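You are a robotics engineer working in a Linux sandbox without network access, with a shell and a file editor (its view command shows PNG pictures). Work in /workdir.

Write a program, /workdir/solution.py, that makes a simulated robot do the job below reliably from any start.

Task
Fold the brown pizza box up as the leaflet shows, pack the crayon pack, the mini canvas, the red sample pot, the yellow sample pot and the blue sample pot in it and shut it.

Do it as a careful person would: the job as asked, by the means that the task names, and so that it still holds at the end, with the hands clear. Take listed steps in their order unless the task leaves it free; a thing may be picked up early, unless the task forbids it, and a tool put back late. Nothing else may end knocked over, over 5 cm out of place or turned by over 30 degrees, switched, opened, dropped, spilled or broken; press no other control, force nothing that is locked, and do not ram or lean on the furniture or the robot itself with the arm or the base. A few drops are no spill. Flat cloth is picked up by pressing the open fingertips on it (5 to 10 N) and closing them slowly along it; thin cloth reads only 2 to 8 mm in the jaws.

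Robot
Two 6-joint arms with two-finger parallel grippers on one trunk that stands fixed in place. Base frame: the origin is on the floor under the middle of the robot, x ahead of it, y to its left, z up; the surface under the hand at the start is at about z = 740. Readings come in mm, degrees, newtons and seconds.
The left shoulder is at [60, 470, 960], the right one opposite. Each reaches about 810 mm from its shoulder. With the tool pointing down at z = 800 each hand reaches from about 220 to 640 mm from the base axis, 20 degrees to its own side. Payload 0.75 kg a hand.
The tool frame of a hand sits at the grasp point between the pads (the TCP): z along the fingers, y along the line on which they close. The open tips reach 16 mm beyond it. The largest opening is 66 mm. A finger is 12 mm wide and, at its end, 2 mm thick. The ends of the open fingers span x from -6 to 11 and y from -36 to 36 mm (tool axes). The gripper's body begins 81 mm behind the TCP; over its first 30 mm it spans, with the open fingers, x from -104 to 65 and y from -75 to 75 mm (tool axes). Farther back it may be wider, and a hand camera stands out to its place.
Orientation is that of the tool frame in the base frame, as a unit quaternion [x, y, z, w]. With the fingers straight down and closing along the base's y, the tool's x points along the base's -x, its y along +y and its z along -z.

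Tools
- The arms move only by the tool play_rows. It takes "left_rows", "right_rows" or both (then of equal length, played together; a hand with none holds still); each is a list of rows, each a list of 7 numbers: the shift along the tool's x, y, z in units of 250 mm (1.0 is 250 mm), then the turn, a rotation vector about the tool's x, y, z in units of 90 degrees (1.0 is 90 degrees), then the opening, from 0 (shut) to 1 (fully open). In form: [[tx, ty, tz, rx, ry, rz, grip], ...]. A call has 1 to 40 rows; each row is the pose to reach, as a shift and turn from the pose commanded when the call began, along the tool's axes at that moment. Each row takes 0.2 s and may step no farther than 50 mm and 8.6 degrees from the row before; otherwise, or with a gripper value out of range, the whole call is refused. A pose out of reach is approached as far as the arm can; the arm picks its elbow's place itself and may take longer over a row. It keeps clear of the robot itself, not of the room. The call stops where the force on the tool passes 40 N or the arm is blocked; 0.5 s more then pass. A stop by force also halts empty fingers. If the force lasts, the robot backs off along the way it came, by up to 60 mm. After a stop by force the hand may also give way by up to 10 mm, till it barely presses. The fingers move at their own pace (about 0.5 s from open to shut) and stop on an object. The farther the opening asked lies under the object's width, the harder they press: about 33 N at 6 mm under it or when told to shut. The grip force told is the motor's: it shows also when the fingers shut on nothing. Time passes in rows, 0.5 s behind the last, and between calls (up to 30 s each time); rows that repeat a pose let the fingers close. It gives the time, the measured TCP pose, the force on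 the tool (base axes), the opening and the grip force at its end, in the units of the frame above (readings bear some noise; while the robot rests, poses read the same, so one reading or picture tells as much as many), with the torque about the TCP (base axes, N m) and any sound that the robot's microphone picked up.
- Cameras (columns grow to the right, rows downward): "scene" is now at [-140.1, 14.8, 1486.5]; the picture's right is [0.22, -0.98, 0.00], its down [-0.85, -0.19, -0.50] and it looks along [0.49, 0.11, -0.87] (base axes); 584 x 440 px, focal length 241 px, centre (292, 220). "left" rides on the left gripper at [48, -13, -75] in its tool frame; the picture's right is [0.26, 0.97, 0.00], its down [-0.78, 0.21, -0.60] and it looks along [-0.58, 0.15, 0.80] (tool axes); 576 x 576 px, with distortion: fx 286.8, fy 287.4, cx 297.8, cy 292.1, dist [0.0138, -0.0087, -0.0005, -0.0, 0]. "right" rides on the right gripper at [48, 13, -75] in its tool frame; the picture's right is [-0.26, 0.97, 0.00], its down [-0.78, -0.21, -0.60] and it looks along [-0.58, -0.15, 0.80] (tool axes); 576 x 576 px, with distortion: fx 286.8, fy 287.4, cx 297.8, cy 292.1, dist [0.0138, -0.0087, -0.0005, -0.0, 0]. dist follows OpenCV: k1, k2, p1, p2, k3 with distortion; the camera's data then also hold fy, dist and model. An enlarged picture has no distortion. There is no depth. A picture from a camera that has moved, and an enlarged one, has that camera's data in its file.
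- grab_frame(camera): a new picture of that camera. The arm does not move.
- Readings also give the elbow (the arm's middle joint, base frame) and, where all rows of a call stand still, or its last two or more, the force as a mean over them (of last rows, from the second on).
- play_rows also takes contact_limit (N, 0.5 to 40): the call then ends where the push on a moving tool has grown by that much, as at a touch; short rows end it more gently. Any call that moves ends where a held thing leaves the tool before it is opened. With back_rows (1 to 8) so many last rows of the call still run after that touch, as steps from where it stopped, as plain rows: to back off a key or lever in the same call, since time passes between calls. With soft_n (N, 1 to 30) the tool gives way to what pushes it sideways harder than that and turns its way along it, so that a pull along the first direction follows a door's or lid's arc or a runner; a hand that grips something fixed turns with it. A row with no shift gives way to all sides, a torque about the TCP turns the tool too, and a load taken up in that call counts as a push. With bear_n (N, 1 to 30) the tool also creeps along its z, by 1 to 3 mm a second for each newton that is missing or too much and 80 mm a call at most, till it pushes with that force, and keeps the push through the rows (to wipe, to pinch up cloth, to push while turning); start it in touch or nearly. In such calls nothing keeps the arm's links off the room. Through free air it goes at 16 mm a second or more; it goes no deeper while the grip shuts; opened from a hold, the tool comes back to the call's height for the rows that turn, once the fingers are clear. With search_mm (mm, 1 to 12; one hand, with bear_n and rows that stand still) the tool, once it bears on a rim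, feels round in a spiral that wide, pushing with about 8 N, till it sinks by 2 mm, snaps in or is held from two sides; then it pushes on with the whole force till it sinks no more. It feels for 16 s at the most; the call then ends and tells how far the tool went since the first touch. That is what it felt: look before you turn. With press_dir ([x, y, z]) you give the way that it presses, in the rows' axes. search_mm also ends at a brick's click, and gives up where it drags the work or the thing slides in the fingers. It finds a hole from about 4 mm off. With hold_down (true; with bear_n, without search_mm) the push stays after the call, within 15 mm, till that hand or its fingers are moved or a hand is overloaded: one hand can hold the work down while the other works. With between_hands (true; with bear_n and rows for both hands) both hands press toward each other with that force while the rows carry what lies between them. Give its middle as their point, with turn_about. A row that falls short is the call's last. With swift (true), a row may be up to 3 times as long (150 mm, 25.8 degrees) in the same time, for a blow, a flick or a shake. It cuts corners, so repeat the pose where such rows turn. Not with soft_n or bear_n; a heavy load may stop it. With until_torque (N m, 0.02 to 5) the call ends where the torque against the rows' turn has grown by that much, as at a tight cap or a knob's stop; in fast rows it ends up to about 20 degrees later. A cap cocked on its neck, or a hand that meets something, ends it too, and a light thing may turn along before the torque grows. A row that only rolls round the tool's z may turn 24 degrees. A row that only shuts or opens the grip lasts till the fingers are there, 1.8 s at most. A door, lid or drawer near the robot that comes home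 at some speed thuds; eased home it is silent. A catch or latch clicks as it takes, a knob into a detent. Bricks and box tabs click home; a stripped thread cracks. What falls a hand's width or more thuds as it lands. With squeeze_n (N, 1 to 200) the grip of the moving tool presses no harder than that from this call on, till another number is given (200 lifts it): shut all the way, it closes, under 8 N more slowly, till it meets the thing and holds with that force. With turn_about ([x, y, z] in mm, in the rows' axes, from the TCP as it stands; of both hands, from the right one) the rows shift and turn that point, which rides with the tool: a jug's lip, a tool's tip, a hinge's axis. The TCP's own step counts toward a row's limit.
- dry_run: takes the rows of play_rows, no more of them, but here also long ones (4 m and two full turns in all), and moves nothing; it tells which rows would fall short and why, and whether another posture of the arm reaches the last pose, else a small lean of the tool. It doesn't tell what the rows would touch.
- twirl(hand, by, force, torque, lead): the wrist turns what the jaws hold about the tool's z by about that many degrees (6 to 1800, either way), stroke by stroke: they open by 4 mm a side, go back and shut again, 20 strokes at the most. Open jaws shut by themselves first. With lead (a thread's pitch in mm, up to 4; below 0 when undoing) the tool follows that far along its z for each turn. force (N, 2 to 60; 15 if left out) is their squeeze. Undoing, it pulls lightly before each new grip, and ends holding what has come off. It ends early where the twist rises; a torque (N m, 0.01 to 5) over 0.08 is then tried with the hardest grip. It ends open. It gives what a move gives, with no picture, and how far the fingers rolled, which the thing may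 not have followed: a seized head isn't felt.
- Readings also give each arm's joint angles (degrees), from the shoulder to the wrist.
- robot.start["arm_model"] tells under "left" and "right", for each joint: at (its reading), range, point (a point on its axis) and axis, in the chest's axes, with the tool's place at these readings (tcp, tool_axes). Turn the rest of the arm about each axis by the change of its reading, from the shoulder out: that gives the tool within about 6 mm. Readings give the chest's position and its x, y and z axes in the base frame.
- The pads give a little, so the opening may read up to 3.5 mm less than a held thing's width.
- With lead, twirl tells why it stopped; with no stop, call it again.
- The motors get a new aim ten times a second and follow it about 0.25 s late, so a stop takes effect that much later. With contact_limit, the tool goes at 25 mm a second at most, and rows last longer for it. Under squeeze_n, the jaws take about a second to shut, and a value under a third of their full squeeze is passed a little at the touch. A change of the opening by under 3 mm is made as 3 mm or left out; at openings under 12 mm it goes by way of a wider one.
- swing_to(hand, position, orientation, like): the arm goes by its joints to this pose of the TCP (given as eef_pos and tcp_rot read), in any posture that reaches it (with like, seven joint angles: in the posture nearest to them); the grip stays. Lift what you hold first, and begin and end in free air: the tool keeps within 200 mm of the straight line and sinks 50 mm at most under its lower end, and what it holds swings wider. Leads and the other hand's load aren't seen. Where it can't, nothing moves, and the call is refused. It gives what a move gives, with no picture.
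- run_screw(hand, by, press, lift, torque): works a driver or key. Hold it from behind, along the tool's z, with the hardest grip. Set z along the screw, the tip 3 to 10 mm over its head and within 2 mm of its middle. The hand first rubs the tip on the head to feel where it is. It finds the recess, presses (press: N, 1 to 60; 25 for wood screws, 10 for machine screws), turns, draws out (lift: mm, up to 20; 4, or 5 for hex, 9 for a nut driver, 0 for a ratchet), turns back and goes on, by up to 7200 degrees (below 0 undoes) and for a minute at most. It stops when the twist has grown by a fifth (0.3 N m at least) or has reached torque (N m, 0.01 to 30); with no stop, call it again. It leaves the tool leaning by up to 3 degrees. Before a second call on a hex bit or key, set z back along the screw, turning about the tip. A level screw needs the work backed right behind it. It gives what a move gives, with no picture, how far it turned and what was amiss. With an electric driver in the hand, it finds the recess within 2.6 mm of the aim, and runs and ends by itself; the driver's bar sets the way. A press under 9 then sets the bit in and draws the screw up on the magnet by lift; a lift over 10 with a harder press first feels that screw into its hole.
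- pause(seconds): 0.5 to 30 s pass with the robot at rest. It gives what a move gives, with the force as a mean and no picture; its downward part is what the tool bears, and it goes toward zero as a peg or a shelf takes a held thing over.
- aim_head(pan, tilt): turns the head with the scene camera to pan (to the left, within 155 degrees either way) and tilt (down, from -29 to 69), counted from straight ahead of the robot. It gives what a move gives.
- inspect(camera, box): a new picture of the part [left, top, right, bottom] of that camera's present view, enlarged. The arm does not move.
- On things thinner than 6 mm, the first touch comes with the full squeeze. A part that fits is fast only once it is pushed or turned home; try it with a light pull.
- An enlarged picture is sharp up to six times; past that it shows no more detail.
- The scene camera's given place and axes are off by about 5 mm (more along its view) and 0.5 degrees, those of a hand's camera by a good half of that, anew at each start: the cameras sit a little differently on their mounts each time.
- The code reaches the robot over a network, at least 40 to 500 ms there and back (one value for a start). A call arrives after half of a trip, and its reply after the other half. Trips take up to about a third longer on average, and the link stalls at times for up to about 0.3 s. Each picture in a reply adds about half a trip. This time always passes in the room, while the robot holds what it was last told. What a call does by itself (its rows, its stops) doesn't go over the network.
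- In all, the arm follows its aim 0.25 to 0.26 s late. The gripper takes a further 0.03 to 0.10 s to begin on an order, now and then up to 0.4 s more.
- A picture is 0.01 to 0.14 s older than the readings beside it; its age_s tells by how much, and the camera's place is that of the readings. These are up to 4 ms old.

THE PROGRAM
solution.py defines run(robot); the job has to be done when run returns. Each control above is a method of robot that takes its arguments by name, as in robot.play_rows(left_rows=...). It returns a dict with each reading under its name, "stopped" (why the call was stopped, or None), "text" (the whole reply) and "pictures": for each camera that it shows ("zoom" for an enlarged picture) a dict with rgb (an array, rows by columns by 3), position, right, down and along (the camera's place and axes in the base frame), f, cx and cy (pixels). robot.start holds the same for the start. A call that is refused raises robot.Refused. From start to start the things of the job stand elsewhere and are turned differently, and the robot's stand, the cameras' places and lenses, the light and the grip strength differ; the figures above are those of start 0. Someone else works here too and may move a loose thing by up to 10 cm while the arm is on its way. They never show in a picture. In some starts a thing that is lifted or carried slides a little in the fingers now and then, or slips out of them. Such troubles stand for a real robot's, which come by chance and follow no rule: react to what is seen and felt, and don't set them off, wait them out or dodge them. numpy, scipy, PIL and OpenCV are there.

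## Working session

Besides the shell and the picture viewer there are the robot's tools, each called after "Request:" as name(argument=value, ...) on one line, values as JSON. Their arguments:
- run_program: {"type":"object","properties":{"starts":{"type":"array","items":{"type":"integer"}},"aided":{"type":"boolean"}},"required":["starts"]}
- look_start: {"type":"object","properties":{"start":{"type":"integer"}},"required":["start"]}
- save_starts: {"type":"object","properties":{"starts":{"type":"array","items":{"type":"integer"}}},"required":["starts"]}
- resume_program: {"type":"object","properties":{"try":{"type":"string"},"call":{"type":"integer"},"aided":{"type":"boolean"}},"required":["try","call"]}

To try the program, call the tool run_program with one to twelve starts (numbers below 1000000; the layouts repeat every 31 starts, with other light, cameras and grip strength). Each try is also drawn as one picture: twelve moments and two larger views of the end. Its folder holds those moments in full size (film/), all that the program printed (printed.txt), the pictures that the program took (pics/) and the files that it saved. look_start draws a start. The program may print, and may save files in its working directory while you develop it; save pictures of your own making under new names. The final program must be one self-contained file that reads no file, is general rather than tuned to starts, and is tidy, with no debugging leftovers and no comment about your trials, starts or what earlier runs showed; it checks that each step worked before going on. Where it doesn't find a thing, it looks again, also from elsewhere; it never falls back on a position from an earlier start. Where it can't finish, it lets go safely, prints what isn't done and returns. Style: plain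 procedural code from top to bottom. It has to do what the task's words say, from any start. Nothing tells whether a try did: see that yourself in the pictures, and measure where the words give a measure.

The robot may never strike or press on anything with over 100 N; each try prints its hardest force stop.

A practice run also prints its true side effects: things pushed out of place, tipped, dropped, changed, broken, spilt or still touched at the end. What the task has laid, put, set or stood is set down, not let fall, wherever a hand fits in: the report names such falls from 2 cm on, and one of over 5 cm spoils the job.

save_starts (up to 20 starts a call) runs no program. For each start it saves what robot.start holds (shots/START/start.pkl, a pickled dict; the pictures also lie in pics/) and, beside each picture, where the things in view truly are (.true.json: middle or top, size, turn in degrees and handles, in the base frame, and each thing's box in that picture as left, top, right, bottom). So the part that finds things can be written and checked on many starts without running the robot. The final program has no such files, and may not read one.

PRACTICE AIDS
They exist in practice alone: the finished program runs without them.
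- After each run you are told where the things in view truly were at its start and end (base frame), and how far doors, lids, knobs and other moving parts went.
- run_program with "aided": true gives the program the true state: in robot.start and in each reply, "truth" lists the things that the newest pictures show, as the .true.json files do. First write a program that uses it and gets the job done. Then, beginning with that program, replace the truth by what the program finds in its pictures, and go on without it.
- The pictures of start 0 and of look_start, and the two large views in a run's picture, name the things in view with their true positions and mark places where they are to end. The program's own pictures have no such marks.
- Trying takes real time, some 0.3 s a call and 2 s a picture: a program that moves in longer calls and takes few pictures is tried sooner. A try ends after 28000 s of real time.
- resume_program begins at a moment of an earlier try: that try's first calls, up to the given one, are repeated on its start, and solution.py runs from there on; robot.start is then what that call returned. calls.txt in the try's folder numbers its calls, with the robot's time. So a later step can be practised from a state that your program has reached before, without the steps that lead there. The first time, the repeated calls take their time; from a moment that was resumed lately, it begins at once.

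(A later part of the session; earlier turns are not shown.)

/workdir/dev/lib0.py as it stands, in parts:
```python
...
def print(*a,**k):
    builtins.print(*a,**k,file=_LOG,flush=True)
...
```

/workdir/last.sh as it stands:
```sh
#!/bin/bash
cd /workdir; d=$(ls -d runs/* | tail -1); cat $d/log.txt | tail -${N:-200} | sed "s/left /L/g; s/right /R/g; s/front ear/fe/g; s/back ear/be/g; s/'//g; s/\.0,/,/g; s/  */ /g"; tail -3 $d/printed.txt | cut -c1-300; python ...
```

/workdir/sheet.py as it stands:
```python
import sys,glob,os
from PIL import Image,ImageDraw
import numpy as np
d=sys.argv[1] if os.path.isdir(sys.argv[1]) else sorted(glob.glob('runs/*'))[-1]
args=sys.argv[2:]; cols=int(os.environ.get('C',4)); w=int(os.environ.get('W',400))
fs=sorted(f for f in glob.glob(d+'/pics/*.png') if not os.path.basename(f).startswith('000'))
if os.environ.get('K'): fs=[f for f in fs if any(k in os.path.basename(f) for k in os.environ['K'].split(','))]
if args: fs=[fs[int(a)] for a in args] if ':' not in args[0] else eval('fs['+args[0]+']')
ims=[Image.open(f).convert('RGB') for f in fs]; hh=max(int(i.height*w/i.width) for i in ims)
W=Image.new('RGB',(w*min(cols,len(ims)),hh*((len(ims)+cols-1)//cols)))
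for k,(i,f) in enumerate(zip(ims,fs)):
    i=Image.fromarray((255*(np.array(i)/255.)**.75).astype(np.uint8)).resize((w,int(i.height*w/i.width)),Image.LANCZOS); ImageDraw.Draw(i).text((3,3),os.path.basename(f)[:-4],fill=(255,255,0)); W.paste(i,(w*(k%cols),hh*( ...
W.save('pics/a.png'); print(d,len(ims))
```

```bash
cd /workdir && K=zoom W=420 C=3 ./last.sh
```

```text
#3 LOOK box ([382, 99, 741.0], -8, 0) {Lside: 87.5, Rfe: -5.8, Lfe: -13, Lbe: -13, Rside: 85.6}
#7 pin r p [370.6 17.7 757.4] err [0.8 1.3 4.5] dR [ 0.5 -0.3 -0.1] F [-4.5 -5.7 25.5] g 0.0 25.2
#8 LOOK box ([380, 94, 741.0], -9, 0) {Rfe: -5.7, Lfe: -13, Rside: 85.4, Lside: 87.3, Rbe: -5.7}
#11 box ([380, 95, 741.0], -9, 0) {Rbe: 2.6, Rfe: -5.7, Lfe: -13.0}
#12 box ([380, 95, 741.0], -9, 0) {Rbe: 27.7, Rfe: -5.7, Lfe: -13, Rside: 85.5}
#13 box ([380, 95, 741.0], -9, 0) {Rbe: 53.3, Rfe: -5.7, Lfe: -13, Rside: 85.9}
#14 box ([380, 95, 741.0], -9, 0) {Rbe: 85.2, Rfe: -5.7, Lfe: -13, Rside: 85.9, Lside: 87.3}
#15 box ([380, 95, 741.0], -9, 0) {Rbe: 84.9, Rfe: -5.7, Lfe: -13, Rside: 85.9, Lside: 87.3}
#16 box ([380, 95, 741.0], -9, 0) {Rbe: 85.7, Rfe: -5.7, Rside: 85.9, Lfe: -13, Lside: 87.3}
#17 box ([380, 95, 741.0], -9, 0) {Rbe: 111.7, Rside: 84.9, Rfe: -5.7, Lfe: -13, Lside: 87.3}
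#18 box ([380, 95, 741.0], -9, 0) {Rbe: 137.3, Rside: 85.2, Rfe: -5.7, Lfe: -13, Lside: 87.3}
#19 box ([380, 95, 741.0], -9, 0) {Rbe: 154.9, Rside: 88.8, Rfe: -5.7, Lfe: -13, Lside: 87.3}
#19 l p [467.9 137.7 769.9] err [-0.5 1.6 0.9] dR [ 0. -0.2 0.2] F [-2.8 0.8 -0.5] g 23.2 0.8
#23 LOOK box ([380, 95, 741.0], -9, 0) {Rbe: 89.6, Rfe: -5.7, Lfe: -13, Rside: 84.3, Lside: 87.3}
#26 box ([380, 95, 741.0], -9, 0) {Lbe: 2.5, Rfe: -5.7, Lfe: -13.0}
#27 box ([380, 95, 741.0], -9, 0) {Lbe: 26.1, Rfe: -5.7, Lfe: -13, Rbe: 89.6}
#28 box ([380, 95, 741.0], -9, 0) {Lbe: 53.2, Rbe: 89.6, Rfe: -5.7, Lfe: -13.0}
#29 box ([380, 95, 741.0], -9, 0) {Lbe: 80.9, Rbe: 89.6, Rfe: -5.7, Lfe: -13, Rside: 84.3}
#30 box ([380, 95, 741.0], -9, 0) {Lbe: 83.7, Rfe: -5.7, Lfe: -13, Lside: 86.6, Rbe: 89.6}
#31 box ([380, 95, 741.0], -9, 0) {Lbe: 82.4, Rfe: -5.7, Lside: 86.6, Lfe: -13, Rside: 84.3}
#32 box ([380, 95, 741.0], -9, 0) {Lbe: 108.6, Lside: 86, Rfe: -5.7, Lfe: -13, Rside: 84.3}
#33 box ([380, 95, 741.0], -9, 0) {Lbe: 135.6, Lside: 87.3, Rfe: -5.7, Lfe: -13, Rside: 84.3}
#34 box ([381, 95, 741.0], -9, 0) {Lbe: 153.2, Lside: 87.8, Rfe: -5.7, Lfe: -13, Rside: 84.3}
#34 l p [309.4 163. 768.9] err [ 0.5 0.7 -0.1] dR [ 0.2 0.1 -0.2] F [ 1.4 -0.6 -0.2] g 23.9 0.2
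#38 LOOK box ([381, 95, 741.0], -9, 0) {Lbe: 87.9, Rfe: -5.7, Lfe: -12.9, Rside: 84.2, Lside: 85.1}
#42 pin l p [393.7 160.2 754.3] err [-0.5 1. 0.3] dR [ 0. 0.2 -0.1] F [-4.5 5. 20.5] g 0.0 25.6
#43 LOOK box ([382, 93, 741.0], -9, 0) {Rbe: 89.6, Lbe: 87.9, Rside: 84.2, Lside: 85.1, Rfe: -5.7}
#46 box ([383, 92, 741.0], -9, 0) {Rfe: 4.8, Rbe: 89.5, Lbe: 87.9, Rside: 84.2, Lside: 85.1, Lfe: -12.9}
#47 box ([383, 92, 741.0], -9, 0) {Rfe: 27, Rbe: 89.5, Lbe: 87.9, Rside: 83.9, Lside: 85.1, Lfe: -12.9}
#48 box ([383, 92, 741.0], -9, 0) {Rfe: 55.1, Rbe: 89.5, Lbe: 87.9, Rside: 84, Lside: 85.1, Lfe: -12.9}
#49 box ([383, 92, 741.0], -9, 0) {Rfe: 85.6, Lbe: 87.9, Rbe: 89.5, Lside: 85.1, Rside: 82.1, Lfe: -12.9}
#50 box ([383, 92, 741.0], -9, 0) {Rfe: 83.5, Lbe: 87.9, Rbe: 89.5, Lside: 85.1, Rside: 81.9, Lfe: -12.9}
#51 box ([383, 92, 741.0], -9, 0) {Rfe: 84.2, Lbe: 87.9, Rbe: 89.5, Rside: 82, Lside: 85.1}
#52 box ([383, 92, 741.0], -9, 0) {Rfe: 110.7, Lbe: 87.9, Rbe: 89.5, Rside: 82.6, Lside: 85.1}
#53 box ([383, 92, 741.0], -9, 0) {Rfe: 134.8, Rbe: 89.5, Rside: 88.8, Lbe: 87.9, Lside: 85.1}
#54 box ([382, 92, 741.0], -9, 0) {Rfe: 154.8, Rside: 86.3, Rbe: 89.5, Lbe: 87.9, Lside: 85.1}
#54 r p [454.3 24.5 772.8] err [ 1.2 -1.2 3.8] dR [-0.1 -0.1 -0.2] F [-3.8 -4.4 -1. ] g 23.2 0.2
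#58 LOOK box ([382, 92, 741.0], -9, 0) {Rfe: 89, Rbe: 89.5, Lbe: 87.9, Rside: 84.2, Lside: 85.1}
#61 box ([382, 92, 741.0], -9, 0) {Rbe: 89.5, Lbe: 87.9, Rside: 84.2, Lside: 85.1}
#62 box ([382, 92, 741.0], -9, 0) {Lfe: 24.7, Rbe: 89.5, Lbe: 87.9, Lside: 85.7, Rside: 84.2}
#63 box ([382, 92, 741.0], -9, 0) {Lfe: 58.6, Rbe: 89.5, Lbe: 87.9, Rfe: 89, Rside: 84.2}
#64 box ([382, 92, 741.0], -9, 0) {Lfe: 86.5, Rbe: 89.5, Lbe: 87.9, Rfe: 89, Rside: 84.2}
#65 box ([382, 92, 741.0], -9, 0) {Lfe: 87.6, Rbe: 89.5, Lbe: 87.9, Lside: 84.4, Rfe: 89.0}
#66 box ([382, 92, 741.0], -9, 0) {Lfe: 89.3, Rbe: 89.5, Lbe: 87.9, Lside: 84.4, Rside: 84.2}
#67 box ([382, 92, 741.0], -9, 0) {Lfe: 114.6, Rbe: 89.5, Lbe: 87.9, Lside: 84.1, Rside: 84.2}
#68 box ([382, 92, 741.0], -9, 0) {Lfe: 139.1, Lside: 85.4, Rbe: 89.5, Lbe: 87.9, Rside: 84.2}
#69 box ([383, 92, 741.0], -9, 0) {Lfe: 155.5, Lside: 87.8, Lbe: 88, Rbe: 89.5, Rside: 84.2}
#69 r p [294.2 48.4 768. ] err [ 0.6 -1.5 -1. ] dR [-0.1 -0.1 0.1] F [-0.8 -1.5 0.6] g 23.2 0.4
#73 LOOK box ([383, 92, 741.0], -9, 0) {Lfe: 89.9, Rbe: 89.5, Lbe: 87.9, Rside: 84.2, Lside: 84.5, Rfe: 89.0}
runs/023_start1 5
259 543.0 s inspect
```

View /workdir/pics/a.png

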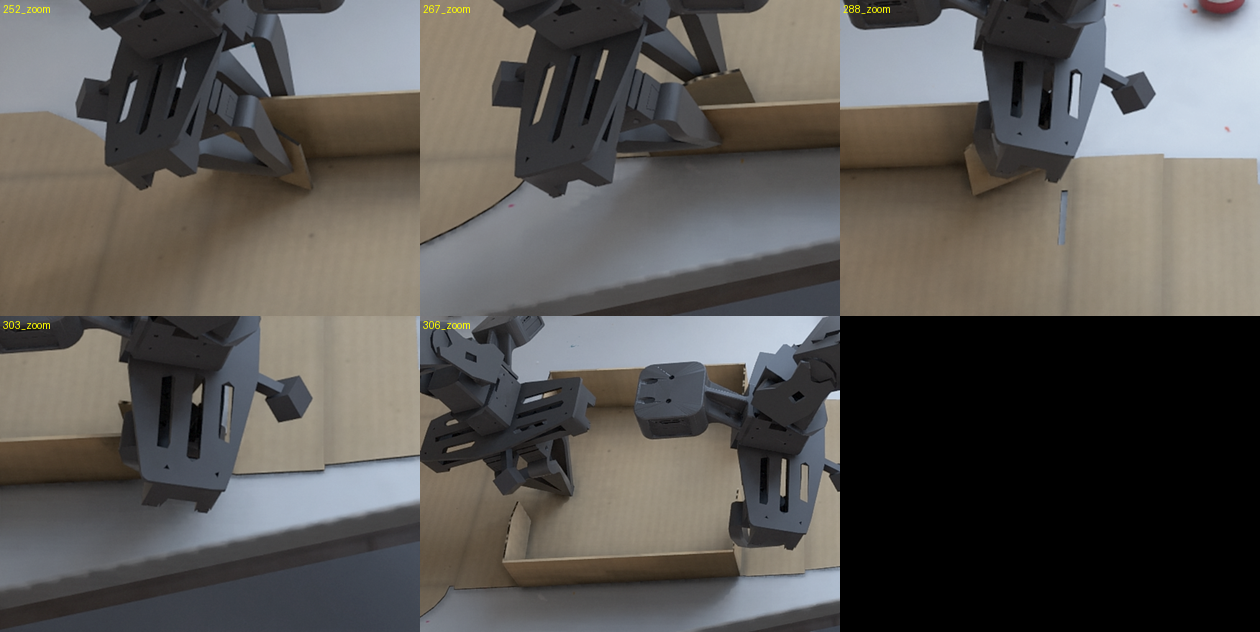

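```bash
cd /workdir; ls; cat mk.sh last.sh; cat dev/a_base.py
```

```text
dev
last.sh
mk.sh
pics
runs
sheet.py
shots
solution.py
start0
stats.py
#!/bin/bash
cd /workdir; cat "$@" > solution.py; python3 -c "import ast;ast.parse(open('/workdir/solution.py').read())"
#!/bin/bash
cd /workdir; d=$(ls -d runs/* | tail -1); cat $d/log.txt | tail -${N:-200} | sed "s/left /L/g; s/right /R/g; s/front ear/fe/g; s/back ear/be/g; s/'//g; s/\.0,/,/g; s/  */ /g"; tail -3 $d/printed.txt | cut -c1-300; python3 sheet.py $d "$@" 2>/dev/null; tail -1 $d/calls.txt
import time
import cv2
import numpy as np
from scipy.spatial.transform import Rotation

HANDS = ('left', 'right')
SIDE = {'left': -1, 'right': 1}
TABLE = 740.0
UP = np.array([0., 0., 1.])
DOWN = np.diag([-1., 1., -1.])
S = {}


class GiveUp(Exception):
    """A step cannot be done."""


# ---------------------------------------------------------------- geometry

def vec(*a):
    return np.array(a, float)


def unit(v):
    v = np.asarray(v, float)
    return v / np.linalg.norm(v)


def turn(rotvec):
    """Rotation matrix of a rotation vector given in degrees."""
    return cv2.Rodrigues(np.radians(np.asarray(rotvec, float)))[0]


def turn_of(R):
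    return np.degrees(Rotation.from_matrix(R).as_rotvec())


def rx(a):
    c, s = np.cos(np.radians(a)), np.sin(np.radians(a))
    return np.array([[1, 0, 0], [0, c, -s], [0, s, c]])


def ry(a):
    c, s = np.cos(np.radians(a)), np.sin(np.radians(a))
    return np.array([[c, 0, s], [0, 1, 0], [-s, 0, c]])


def rz(a):
    c, s = np.cos(np.radians(a)), np.sin(np.radians(a))
    return np.array([[c, -s, 0], [s, c, 0], [0, 0, 1]])


def heading(v):
    return np.degrees(np.arctan2(v[1], v[0]))


def wrap(a):
    return (a + 180) % 360 - 180


def frame(z, y):
    """Tool axes with the fingers along z, closing as nearly as possible along y."""
    z = unit(z)
    x = unit(np.cross(y, z))
    return np.c_[x, np.cross(z, x), z]


# ---------------------------------------------------------------- arm model

LIMITS = np.array([[-175, 175], [-104, 70], [2, 178], [-175, 175], [-105, 126], [-175, 175]], float)
FLANGE = np.array([[0, 0, 1], [0, 1, 0], [-1, 0, 0.]])
STIFFNESS = vec(2.6, 3.5, 5.5, 1.3, 2.4, 1.0)
UPPER_ARM, FOREARM, HAND = vec(60, 0, 300), 300., 200.


def shoulder(hand):
    return vec(60, -470 * SIDE[hand], 960)


def chain(hand, q):
    """A point and the axis of each joint, and the TCP's place and axes."""
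    s, sh = SIDE[hand], shoulder(hand)
    R1 = rz(s * q[0])
    R2 = R1 @ ry(q[1])
    R3 = R2 @ ry(q[2] - 90)
    R4 = R3 @ rx(s * q[3])
    R5 = R4 @ ry(q[4])
    R6 = R5 @ rx(s * q[5])
    elbow = sh + R2 @ UPPER_ARM
    wrist = elbow + R3[:, 0] * FOREARM
    axes = np.array([s * UP, R1[:, 1], R1[:, 1], s * R3[:, 0], R4[:, 1], s * R5[:, 0]])
    return np.array([sh, sh, elbow, wrist, wrist, wrist]), axes, wrist + HAND * R6[:, 0], R6 @ FLANGE


def forward(hand, q):
    return chain(hand, q)[2:]


def inverse(hand, p, R, flip=False):
    """Joint angles (elbow up) for a TCP pose, or None beyond the arm's length."""
    s = SIDE[hand]
    d = p - HAND * R[:, 2] - shoulder(hand)
    r, a = np.hypot(d[0], d[1]), np.linalg.norm(UPPER_ARM)
    far = np.hypot(r, d[2])
    c = (a * a + far * far - FOREARM ** 2) / (2 * a * far)
    if abs(c) > 1:
        return None
    rise = np.arctan2(d[2], r) + np.arccos(c)
    q1 = np.degrees(np.arctan2(UPPER_ARM[2], UPPER_ARM[0]) - rise)
    pitch = -np.degrees(np.arctan2(d[2] - a * np.sin(rise), r - a * np.cos(rise)))
    M = (rz(heading(d)) @ ry(pitch)).T @ R @ FLANGE.T
    f = -1 if flip else 1
    return vec(s * heading(d), q1, pitch - q1 + 90,
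               s * np.degrees(np.arctan2(f * M[1, 0], -f * M[2, 0])),
               f * np.degrees(np.arccos(np.clip(M[0, 0], -1, 1))),
               s * np.degrees(np.arctan2(f * M[0, 1], f * M[0, 2])))


def joint_room(q):
    return -99. if q is None else min((q - LIMITS[:, 0]).min(), (LIMITS[:, 1] - q).min())


def friction_band(hand, q):
    """Middle and half width of the lead that the command needs over each joint to move it."""
    points, axes, p, R = chain(hand, q)
    lever = -np.cross(p - 120 * R[:, 2] - points, UP)
    lever = (lever * axes).sum(1) / 300
    middle = vec(0, -0.13 - 0.90 * lever[1], -0.2 * lever[2], -2.4 * lever[3], -0.07 - 1.2 * lever[4], 0)
    return middle, vec(0.18, 0.62 + 0.34 * abs(lever[1]), 0.42, 0.2, 0.27, 0.2)
```

```bash
cd /workdir; cat dev/b_move.py; cat dev/dbg.py
```

```text
# ---------------------------------------------------------------- motion

def call(name, **args):
    reply = getattr(S['robot'], name)(**args)
    if 'left_eef_pos' in reply:
        S['now'] = reply
    hook(name, reply)
    return reply


def read_pose(hand):
    now = S['now']
    return np.array(now[hand + '_eef_pos'], float), Rotation.from_quat(now[hand + '_tcp_rot']).as_matrix()


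def read_joints(hand):
    return np.delete(np.array(S['now'][hand + '_joint angles'], float), 2)


def joints(hand):
    """The joint angles as they are believed truly to be."""
    return read_joints(hand) + S['offset'][hand]


def pose(hand):
    return forward(hand, joints(hand))


def aim(hand):
    return forward(hand, S['aim'][hand])


def opening(hand):
    return S['now'][hand + '_grip_width']


def start_motion(robot):
    S.update(robot=robot, now=robot.start, offset={h: np.zeros(6) for h in HANDS})
    S.update(aim={h: joints(h) for h in HANDS}, lean={h: np.zeros(6) for h in HANDS},
             push={h: np.zeros(3) for h in HANDS}, command={h: read_pose(h) for h in HANDS},
             grip={h: min(66., opening(h)) for h in HANDS})


def command_for(hand, q, lean, push=np.zeros(3)):
    """The pose to command so that the joints stand at q while the fingertips exert the push."""
    middle, half = friction_band(hand, q)
    points, axes, p, R = chain(hand, q)
    torque = (np.cross(p + 16 * R[:, 2] - points, push) * axes).sum(1) / 1000
    return forward(hand, q - S['offset'][hand] + middle + half * lean + torque / STIFFNESS)


def trace(hand, way, step=15.):
    """Joint angles, openings and pushes along straight lines through (place, axes, opening, push) points."""
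    q, grip, push = S['aim'][hand], S['grip'][hand], S['push'][hand]
    p0, R0 = forward(hand, q)
    steps = []
    for point in way:
        p, R, g, f = [old if new is None else new
                      for old, new in zip((p0, R0, grip, np.zeros(3)), tuple(point) + (None,) * 3)]
        swing = turn_of(R0.T @ R)
        n = max(1, int(np.ceil(max(np.linalg.norm(p - p0) / step, np.linalg.norm(swing) / min(5.5, step / 2.5),
                                   np.linalg.norm(f - push) / 6) - 1e-6)))
        for t in np.arange(1, n + 1) / n:
            new = inverse(hand, p0 + t * (p - p0), R0 @ turn(t * swing), q[4] < 0)
            if joint_room(new) < 0 or abs(new - q).max() > 40:
                raise GiveUp('the %s arm cannot follow its way' % hand)
            q = new
            steps.append((q, grip + t * (g - grip), push + t * (f - push)))
        p0, R0, grip, push = p, R, g, f
    return steps


def play(tracks, rest=True, **options):
    """Play joint tracks, leading each joint by its friction. Returns why it was stopped, if it was."""
    length = max(len(t) for t in tracks.values())
    poses = {}
    for hand, track in tracks.items():
        q, lean = S['aim'][hand], S['lean'][hand]
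        track = track + [track[-1]] * (length - len(track) + (2 if rest else 0))
        poses[hand] = []
        for i, (new, grip, push) in enumerate(track):
            lean = np.clip(lean + (new - q) / 0.12, -1, 1) * (i < length + 1)
            q = new
            poses[hand].append(command_for(hand, q, lean, push) + (grip, q, lean, push))
    for first in range(0, len(poses[hand]), 40):
        args = {}
        for hand in tracks:
            p0, R0 = S['command'][hand]
            args[hand + '_rows'] = [np.r_[R0.T @ (p - p0) / 250, turn_of(R0.T @ R) / 90, np.clip(g / 66, 0, 1)].tolist()
                                    for p, R, g, *_ in poses[hand][first:first + 40]]
        reply = call('play_rows', **args, **options)
        for hand in tracks:
            p, R, S['grip'][hand], S['aim'][hand], S['lean'][hand], S['push'][hand] = poses[hand][first:first + 40][-1]
            S['command'][hand] = p, R
            if reply['stopped']:
                S['command'][hand], S['aim'][hand] = read_pose(hand), joints(hand)
                S['lean'][hand], S['push'][hand] = np.zeros(6), np.zeros(3)
        if reply['stopped']:
            return reply['stopped']
    return None


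def move(hand, *way, step=15., **options):
    return play({hand: trace(hand, way, step)}, **options)


def jump(hand, p, R, *_):
    """A free move by the joints, which also fixes the commanded pose anew."""
    q = inverse(hand, p, R)
    place, axes = command_for(hand, q, np.zeros(6))
    call('swing_to', hand=hand, position=place.tolist(), orientation=Rotation.from_matrix(axes).as_quat().tolist(),
         like=np.insert(q - S['offset'][hand], 2, 0).tolist())
    S['command'][hand], S['aim'][hand] = (place, axes), q
    S['lean'][hand], S['push'][hand] = np.zeros(6), np.zeros(3)


import pickle, builtins
np.set_printoptions(precision=1, suppress=True, linewidth=200)
_LOG = []
def log(*a):
    if not _LOG: _LOG.append(open('log.txt', 'a'))
    builtins.print(*a, file=_LOG[0], flush=True)
def hook(name, r):
    S['calls'] = S.get('calls', 0) + 1
    if r.get('truth'):
        S['truth'] = {t['name'].replace('brown pizza box', 'box'): t for t in r['truth']}
        S.setdefault('all', {}).update(S['truth'])
    if r.get('stopped'): log('  STOP', r['stopped'][:150])
    for l in r.get('text', '').split('\n'):
        if any(w in l for w in ('sound', 'heard', 'out of reach', 'click', 'thud', 'kept')): log('  >>', l[:200])
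def st(h, tag=''):
    p, R = pose(h); a, A = aim(h); r = S['now']
    log(f"#{S['calls']}", tag, h[0], 'p', p, 'err', p - a, 'dR', turn_of(R @ A.T), 'F', np.array(r[h + '_ft_force']), 'g', r[h + '_grip_width'], r[h + '_grasp_force'])
def ang(tag=''):
    T = S['truth']; b = T.get('box')
    log(f"#{S['calls']}", tag, 'box', b and (b['centre'], b['yaw'], b['tilt']), {k[4:]: t['now'] for k, t in T.items() if 'now' in t and abs(t['now']) > 0.5})
def keep(pic, name):
    pickle.dump(dict(pic=pic, r={k: v for k, v in S['now'].items() if k != 'pictures'}, truth=S.get('truth')), open(name + '.pkl', 'wb'))
    return pic
def grab(c, name=None):
    p = call('grab_frame', camera=c)['pictures'][c]
    return keep(p, name) if name else p
def zoom(P, size, name=None):
    if 'scene' not in S: S['scene'] = grab('scene')
    sc = S['scene']; d = P - sc['position']; z = d @ sc['along']; u, v = sc['cx'] + sc['f'] * (d @ sc['right']) / z, sc['cy'] + sc['f'] * (d @ sc['down']) / z
    w = size * sc['f'] / np.linalg.norm(d) / 2
    p = call('inspect', camera='scene', box=[int(u - w), int(v - w * .75), int(u + w), int(v + w * .75)])['pictures']['zoom']
    return keep(p, name) if name else p
def B(u, v, z=0):
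    b = S['box']; return rz(b[2]) @ vec(u, v, z) + [b[0], b[1], TABLE]
def Bd(u, v, z=0): return rz(S['box'][2]) @ vec(u, v, z)
def tbox():
    b = S['all']['box']; S['box'] = vec(b['centre'][0], b['centre'][1], b['yaw'])
def known():
    S['offset']['left']=vec(-0.14,0.34,-0.2,-0.14,0.39,0.62); S['offset']['right']=vec(1.95,-0.72,1.1,-3.09,-2.82,-1.2)
    for h in HANDS: S['aim'][h]=joints(h)
def look(tag='LOOK'):
    if 'scene' not in S: S['scene']=grab('scene')
    grab('scene'); ang(tag); tbox()
def A(name): return S['all']['box '+name]['now']
```

```bash
cd /workdir; cat dev/f1.py; echo ------; cat dev/e9.py; echo ------; cat dev/e7.py; echo -----; cat dev/dry.py
```

```text
sin=lambda a:np.sin(np.radians(a)); cos=lambda a:np.cos(np.radians(a))
def tip(p,R,side=0,g=0,push=None):
    """TCP pose and opening that put one fingertip at p."""
    return p-R@vec(3,side*g/2,16),R,g,push
def away(h,p): return unit((p-shoulder(h))*[1,1,0])
def pin(h,c,tilt=30,force=18,toward=None):
    r=away(h,c) if toward is None else toward
    R=frame(sin(tilt)*r-cos(tilt)*UP,r*(1 if h=='right' else -1))
    jump(h,*tip(c+70*UP,R)); move(h,tip(c+12*UP,R),tip(c-1*UP,R),tip(c-1*UP,R,push=-force*UP),step=8,squeeze_n=200); st(h,'pin')
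def unpin(h):
    p,R=pose(h); move(h,(p+2*UP,R),(p+70*UP,R),step=12)
def drag(h,goal,at=(0,30)):
    c=B(*at); pin(h,c,0,12); p,R=aim(h)
    d=vec(goal[0]-S['box'][0],goal[1]-S['box'][1],0)
    move(h,(p+d*1.04,R,0,-12*UP+4*unit(d)),step=8); unpin(h); look()
def plough(h,H,n,L,s,lean=8,top=155,N=5,skew=0):
    R=turn(np.cross(UP,n)*-lean)@frame(-UP*cos(skew)+Bd(0,-1)*sin(skew),s*n)
    def at(x,z,f=None): return tip(H+x*n+z*UP,R,-s,66,f)
    def arc(a,r,f=None): return at(-r*cos(a),r*sin(a),f)
    jump(h,*at(-L-8,40)); move(h,at(-L-8,10),at(-L-8,-2,-2*UP),step=6); st(h,'down')
    move(h,at(-L,-2,-2*UP+n),at(-L+2,-2,-2*UP+N*n),step=3); st(h,'edge'); ang()
    for a in(10,25,45):
        move(h,arc(a,L-2,N*(cos(a)*n-sin(a)*UP)),step=4); st(h,f'arc{a}'); ang()
    for x,z in((-20,36),(0,36),(18,30),(30,20),(-36*cos(top),36*sin(top)+2)):
        move(h,at(x,z),step=6); st(h,f'{x,z}'); ang()
    move(h,at(18,30),at(-20,40),at(-25,65),step=10); look()
def insist(h,point,most=14,times=3):
    """Lean on until the hand has got to the point."""
    p,R,g=point[:3]; extra=np.zeros(3)
    for k in range(times):
        extra=extra+p-pose(h)[0]; extra*=min(1,most/max(1e-6,np.linalg.norm(extra)))
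        move(h,(p+extra,R,g),step=4)
def over(h,H,n,s,skew,top=152):
    R=frame(-UP*cos(skew)+Bd(0,-1)*sin(skew),s*n)
    def at(x,z,f=None): return tip(H+x*n+z*UP,R,-s,66,f)
    jump(h,*at(-28,80)); move(h,at(-28,38),at(0,36),at(18,30),at(-34*cos(top),34*sin(top)+1),step=8)
    insist(h,at(-34*cos(top),34*sin(top)+1)); st(h); ang('over')
    move(h,at(18,30),at(-20,38),at(-20,80),step=12); ang('rest')
def ear(h,su,sv,s,skew=22,end=22):
    O=B(91*su,92.2*sv); a=Bd(-su,0); b=Bd(0,-sv)
    R=frame(-UP*cos(skew)+b*sin(skew),s*a)
    def outer(x,y,g,z=13): return tip(O+x*a+y*b+z*UP,R,-s,g)
    def inner(x,y,g,z=13): return tip(O+x*a+y*b+z*UP,R,s,g)
    jump(h,*outer(-27,-45,66,75)); move(h,outer(-27,-45,66,70),outer(-27,-45,66))
    for w in(outer(0,-47,66),outer(18,-43,60),outer(33,-30,55),outer(42,-10,30),outer(42,-10,0),inner(42,-10,60),inner(42,12,49),inner(32,30,36),inner(end,40,end+1.5)):
        move(h,w,step=8); ang()
    st(h); call('pause',seconds=3); zoom(O,250)
    move(h,inner(32,30,40),inner(42,12,50),inner(42,-12,55),inner(42,-12,55,75),step=12); look()
------
def lift(h,H,n,L,s,lean,N,skew,follow,step=4,down=2,top=30):
    ax=np.cross(UP,n); R0=turn(ax*-lean)@frame(-UP*cos(skew)+Bd(0,-1)*sin(skew),s*n)
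    def at(x,z,f=None,a=0): return tip(H+x*n+z*UP,turn(ax*a*follow)@R0,-s,66,f)
    def arc(a,r,f=None): return at(-r*cos(a),r*sin(a),f,a)
    jump(h,*at(-L-8,30)); move(h,at(-L-8,10),at(-L-8,-1,-down*UP),step=6)
    move(h,at(-L,-1,-down*UP+n),at(-L,-1,-down*UP+N*n),step=3); st(h,'edge')
    out=[]
    for a in(8,16,top):
        move(h,arc(a,L,N*(cos(a)*n-sin(a)*UP)+1.5*UP),step=step,rest=False); out.append(S['truth'][NAME]['now'])
    st(h,'top')
    move(h,at(-L-12,top*.8,None,top),at(-L-12,50)); out.append(S['truth'][NAME]['now'])
    log('LIFT',NAME,'lean',lean,'N',N,'skew',skew,'follow',follow,'down',down,out)
    if out[-1]>1:
        R=frame(-UP*cos(skew)+Bd(0,-1)*sin(skew),s*n); c=H-30*n
        move(h,tip(c+40*UP,R),tip(c,R),tip(c,R,push=-20*UP),tip(c+30*UP,R),step=8)
    look()
def run(robot):
    global NAME
    start_motion(robot); hook('',robot.start); known(); look()
    h='left'
    jump(h,vec(400,250,900),DOWN)
    pin('right',B(0,-75),force=20); look()
    NAME='box left side'
    for lean,N,skew,follow in((4,11,10,0),(4,11,10,.5),(4,11,0,0),(4,7,0,.5),(4,14,10,0)):
        lift(h,B(-91,30),Bd(1,0),51.3,-1,lean,N,skew,follow)
    NAME='box right side'
    for lean,N,skew,follow in((4,11,20,0),(4,11,20,.5),(12,11,25,0)):
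        lift(h,B(91,30),Bd(-1,0),51.3,1,lean,N,skew,follow)
------
def run(robot):
    start_motion(robot); hook('',robot.start); known(); look()
    h='left'
    jump(h,vec(400,150,900),DOWN)
    jump('right',aim('right')[0]+60*UP,aim('right')[1])
    pin('right',B(0,-75),force=20); look()
    ear(h,1,1,-1); ear(h,-1,1,1)
    unpin('right'); jump('right',vec(380,-150,900),DOWN)
    pin('left',B(0,60),force=15,tilt=20,toward=Bd(0,-1)); look()
    ear('right',1,-1,1); ear('right',-1,-1,-1)
    zoom(B(0,0,20),400)
-----
# kinematic dry run of solution.py: python3 dev/dry.py x y yaw
import sys,numpy as np
G={}; exec(open('solution.py').read(),G); S=G['S']
box=np.array([float(a) for a in sys.argv[1:4]])
def play(tracks,rest=True,**o):
    for h,t in tracks.items():
        S['aim'][h],S['grip'][h],S['push'][h]=t[-1]
        m=min(G['joint_room'](q) for q,*_ in t); w=min(abs(q[4]) for q,*_ in t)
        if m<6 or w<12: print('tight',h,round(m,1),round(w,1),t[-1][0].round())
def jump(h,p,R,*_):
    q=G['inverse'](h,p,R); S['aim'][h]=q
    if G['joint_room'](q)<6: print('JUMP',h,p,q)
def start(r):
    S.update(offset={h:np.zeros(6) for h in G['HANDS']},aim={h:np.array([40,10,90,0,80,40.]) for h in G['HANDS']},grip={'left':66,'right':66},push={h:np.zeros(3) for h in G['HANDS']},box=box)
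nop=lambda *a,**k:None
G.update(play=play,jump=jump,start_motion=start,hook=nop,known=nop,look=nop,st=nop,ang=nop,zoom=nop,grab=nop,tbox=nop,log=nop,call=nop,pose=G['aim'],opening=lambda h:S['grip'][h],A=lambda n:88.)
class R: start=None
G['run'](R); print('dry ok')
```

```bash
cd /workdir; ls pics | head -50; ls runs; ls runs/023_start1 runs/023_start1/pics | tail -40; cat sheet.py
```

```text
a.png
b.png
leaf.png
leaf2.png
m0.png
m12.png
m24.png
rect.png
002_start1
004_start0
005_start0
006_start1
006_start10
007_start1
008_start16
009_start1
010_start1
011_start1
012_start1
013_start1
014_start1
015_start1
016_start1
017_start1
018_start1
019_start1
020_start1
021_start1
022_start1
023_start1
runs/023_start1:
calls.txt
film
film.png
log.txt
pics
printed.txt
solution.py

runs/023_start1/pics:
231_scene.json
231_scene.png
232_scene.json
232_scene.png
233_scene.json
233_scene.png
238_scene.json
238_scene.png
252_zoom.json
252_zoom.png
254_scene.json
254_scene.png
267_zoom.json
267_zoom.png
270_scene.json
270_scene.png
275_scene.json
275_scene.png
288_zoom.json
288_zoom.png
290_scene.json
290_scene.png
303_zoom.json
303_zoom.png
305_scene.json
305_scene.png
306_zoom.json
306_zoom.png
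import sys,glob,os
from PIL import Image,ImageDraw
import numpy as np
d=sys.argv[1] if os.path.isdir(sys.argv[1]) else sorted(glob.glob('runs/*'))[-1]
args=sys.argv[2:]; cols=int(os.environ.get('C',4)); w=int(os.environ.get('W',400))
fs=sorted(f for f in glob.glob(d+'/pics/*.png') if not os.path.basename(f).startswith('000'))
if os.environ.get('K'): fs=[f for f in fs if any(k in os.path.basename(f) for k in os.environ['K'].split(','))]
if args: fs=[fs[int(a)] for a in args] if ':' not in args[0] else eval('fs['+args[0]+']')
ims=[Image.open(f).convert('RGB') for f in fs]; hh=max(int(i.height*w/i.width) for i in ims)
W=Image.new('RGB',(w*min(cols,len(ims)),hh*((len(ims)+cols-1)//cols)))
for k,(i,f) in enumerate(zip(ims,fs)):
    i=Image.fromarray((255*(np.array(i)/255.)**.75).astype(np.uint8)).resize((w,int(i.height*w/i.width)),Image.LANCZOS); ImageDraw.Draw(i).text((3,3),os.path.basename(f)[:-4],fill=(255,255,0)); W.paste(i,(w*(k%cols),hh*(k//cols)))
W.save('pics/a.png'); print(d,len(ims))
```

View /workdir/start0/pics/000_scene.png

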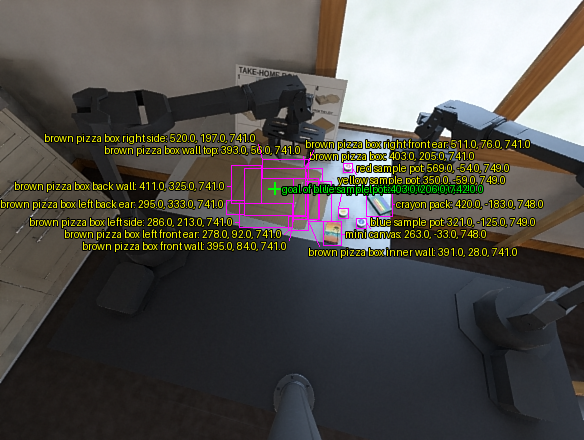

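View /workdir/pics/leaf2.png

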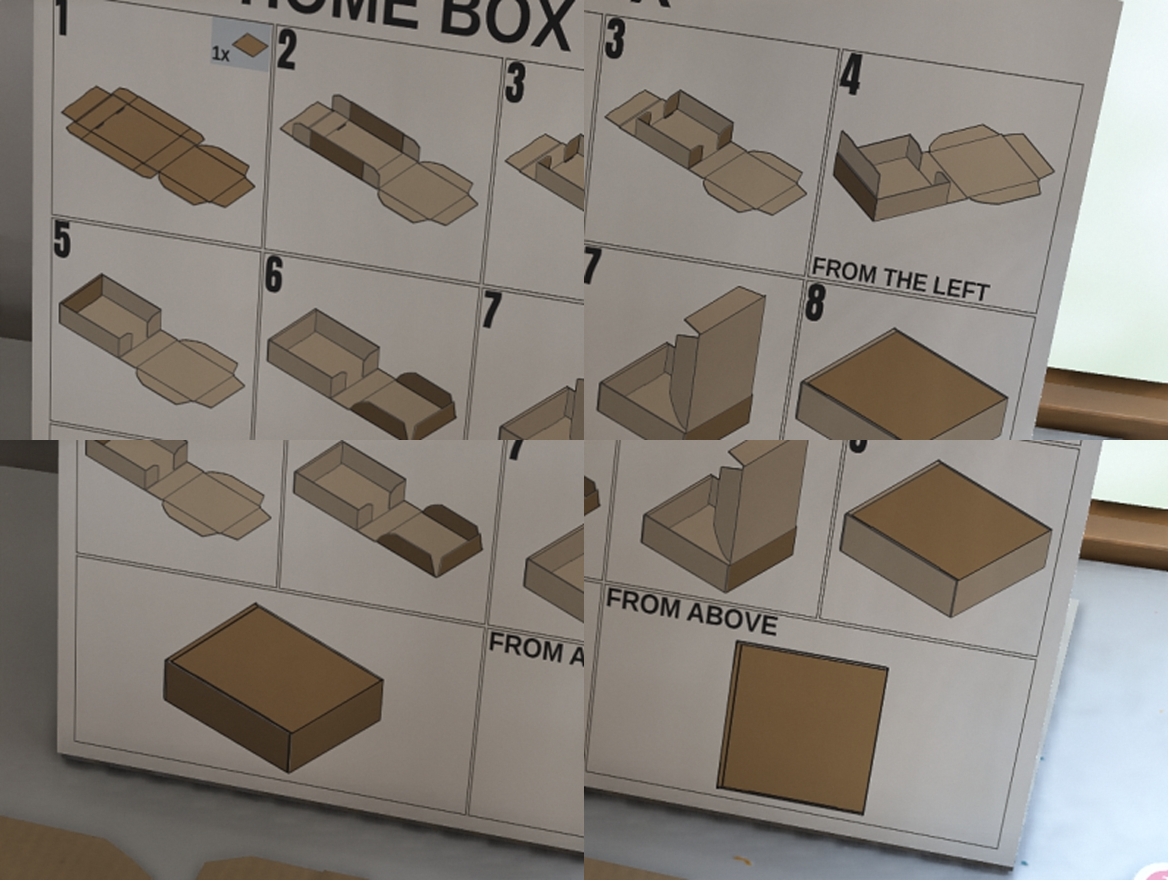

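View /workdir/runs/023_start1/pics/306_zoom.png

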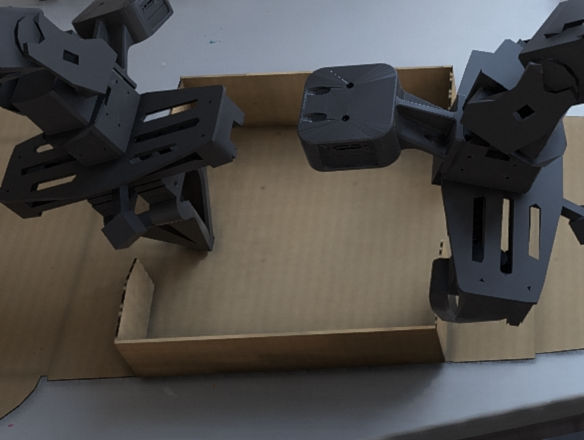

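```bash
cd /workdir; tail -8 runs/023_start1/calls.txt; tail -12 runs/023_start1/log.txt | cut -c1-260; python3 - <<'E'
import json
for t in json.load(open('shots/1/pics/000_scene.true.json')):
    if 'box' not in t['name'] or t['name']=='brown pizza box': print(t)
E
```

```text
252 532.6 s play_rows
253 534.2 s play_rows
254 535.6 s play_rows
255 539.2 s pause
256 539.4 s inspect
257 542.8 s play_rows
258 542.9 s grab_frame
259 543.0 s inspect
#58 LOOK box ([382.0, 92.0, 741.0], -9.0, 0) {'right front ear': 89.0, 'right back ear': 89.5, 'left back ear': 87.9, 'right side': 84.2, 'left side': 85.1}
#61  box ([382.0, 92.0, 741.0], -9.0, 0) {'right back ear': 89.5, 'left back ear': 87.9, 'right side': 84.2, 'left side': 85.1}
#62  box ([382.0, 92.0, 741.0], -9.0, 0) {'left front ear': 24.7, 'right back ear': 89.5, 'left back ear': 87.9, 'left side': 85.7, 'right side': 84.2}
#63  box ([382.0, 92.0, 741.0], -9.0, 0) {'left front ear': 58.6, 'right back ear': 89.5, 'left back ear': 87.9, 'right front ear': 89.0, 'right side': 84.2}
#64  box ([382.0, 92.0, 741.0], -9.0, 0) {'left front ear': 86.5, 'right back ear': 89.5, 'left back ear': 87.9, 'right front ear': 89.0, 'right side': 84.2}
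#65  box ([382.0, 92.0, 741.0], -9.0, 0) {'left front ear': 87.6, 'right back ear': 89.5, 'left back ear': 87.9, 'left side': 84.4, 'right front ear': 89.0}
#66  box ([382.0, 92.0, 741.0], -9.0, 0) {'left front ear': 89.3, 'right back ear': 89.5, 'left back ear': 87.9, 'left side': 84.4, 'right side': 84.2}
#67  box ([382.0, 92.0, 741.0], -9.0, 0) {'left front ear': 114.6, 'right back ear': 89.5, 'left back ear': 87.9, 'left side': 84.1, 'right side': 84.2}
#68  box ([382.0, 92.0, 741.0], -9.0, 0) {'left front ear': 139.1, 'left side': 85.4, 'right back ear': 89.5, 'left back ear': 87.9, 'right side': 84.2}
#69  box ([383.0, 92.0, 741.0], -9.0, 0) {'left front ear': 155.5, 'left side': 87.8, 'left back ear': 88.0, 'right back ear': 89.5, 'right side': 84.2}
#69  r p [294.2  48.4 768. ] err [ 0.6 -1.5 -1. ] dR [-0.1 -0.1  0.1] F [-0.8 -1.5  0.6] g 23.2 0.4
#73 LOOK box ([383.0, 92.0, 741.0], -9.0, 0) {'left front ear': 89.9, 'right back ear': 89.5, 'left back ear': 87.9, 'right side': 84.2, 'left side': 84.5, 'right front ear': 89.0}Traceback (most recent call last):
  File "<stdin>", line 3, in <module>
TypeError: string indices must be integers, not 'str'
```

```bash
cd /workdir; python3 - <<'E'
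import json
d=json.load(open('shots/1/pics/000_scene.true.json'))
print(type(d), list(d)[:5])
for k,v in d.items():
    if isinstance(v,list):
        for t in v:
            if 'box' not in t['name'] or t['name']=='brown pizza box': print(t)
    else: print(k,v)
E
```

```text
<class 'dict'> ['time_s', 'things']
time_s 0.0
{'name': 'brown pizza box', 'centre': [380.0, 59.0, 741.0], 'size': [182.0, 189.0, 2.0], 'yaw': -8.0, 'tilt': 0, 'foot_top_z': [740.0, 742.0], 'box': [210, 266, 269, 315]}
{'name': 'crayon pack', 'centre': [418.0, -220.0, 748.0], 'size': [50.0, 92.0, 17.0], 'yaw': -6.0, 'tilt': 0, 'foot_top_z': [740.0, 757.0], 'box': [302, 257, 328, 273]}
{'name': 'mini canvas', 'centre': [317.0, -277.0, 748.0], 'size': [51.0, 76.0, 16.0], 'yaw': -21.0, 'tilt': 0, 'foot_top_z': [740.0, 756.0], 'box': [327, 276, 350, 294]}
{'name': 'red sample pot', 'centre': [566.0, -125.0, 749.0], 'size': [34.0, 34.0, 19.0], 'yaw': -114.0, 'tilt': 0, 'foot_top_z': [740.0, 759.0], 'box': [279, 236, 287, 245]}
{'name': 'yellow sample pot', 'centre': [537.0, -236.0, 749.0], 'size': [34.0, 34.0, 19.0], 'yaw': -144.0, 'tilt': 0, 'foot_top_z': [740.0, 759.0], 'box': [307, 237, 315, 245]}
{'name': 'blue sample pot', 'centre': [608.0, -263.0, 749.0], 'size': [34.0, 34.0, 19.0], 'yaw': -45.0, 'tilt': 0, 'foot_top_z': [740.0, 759.0], 'box': [309, 224, 316, 232]}
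```

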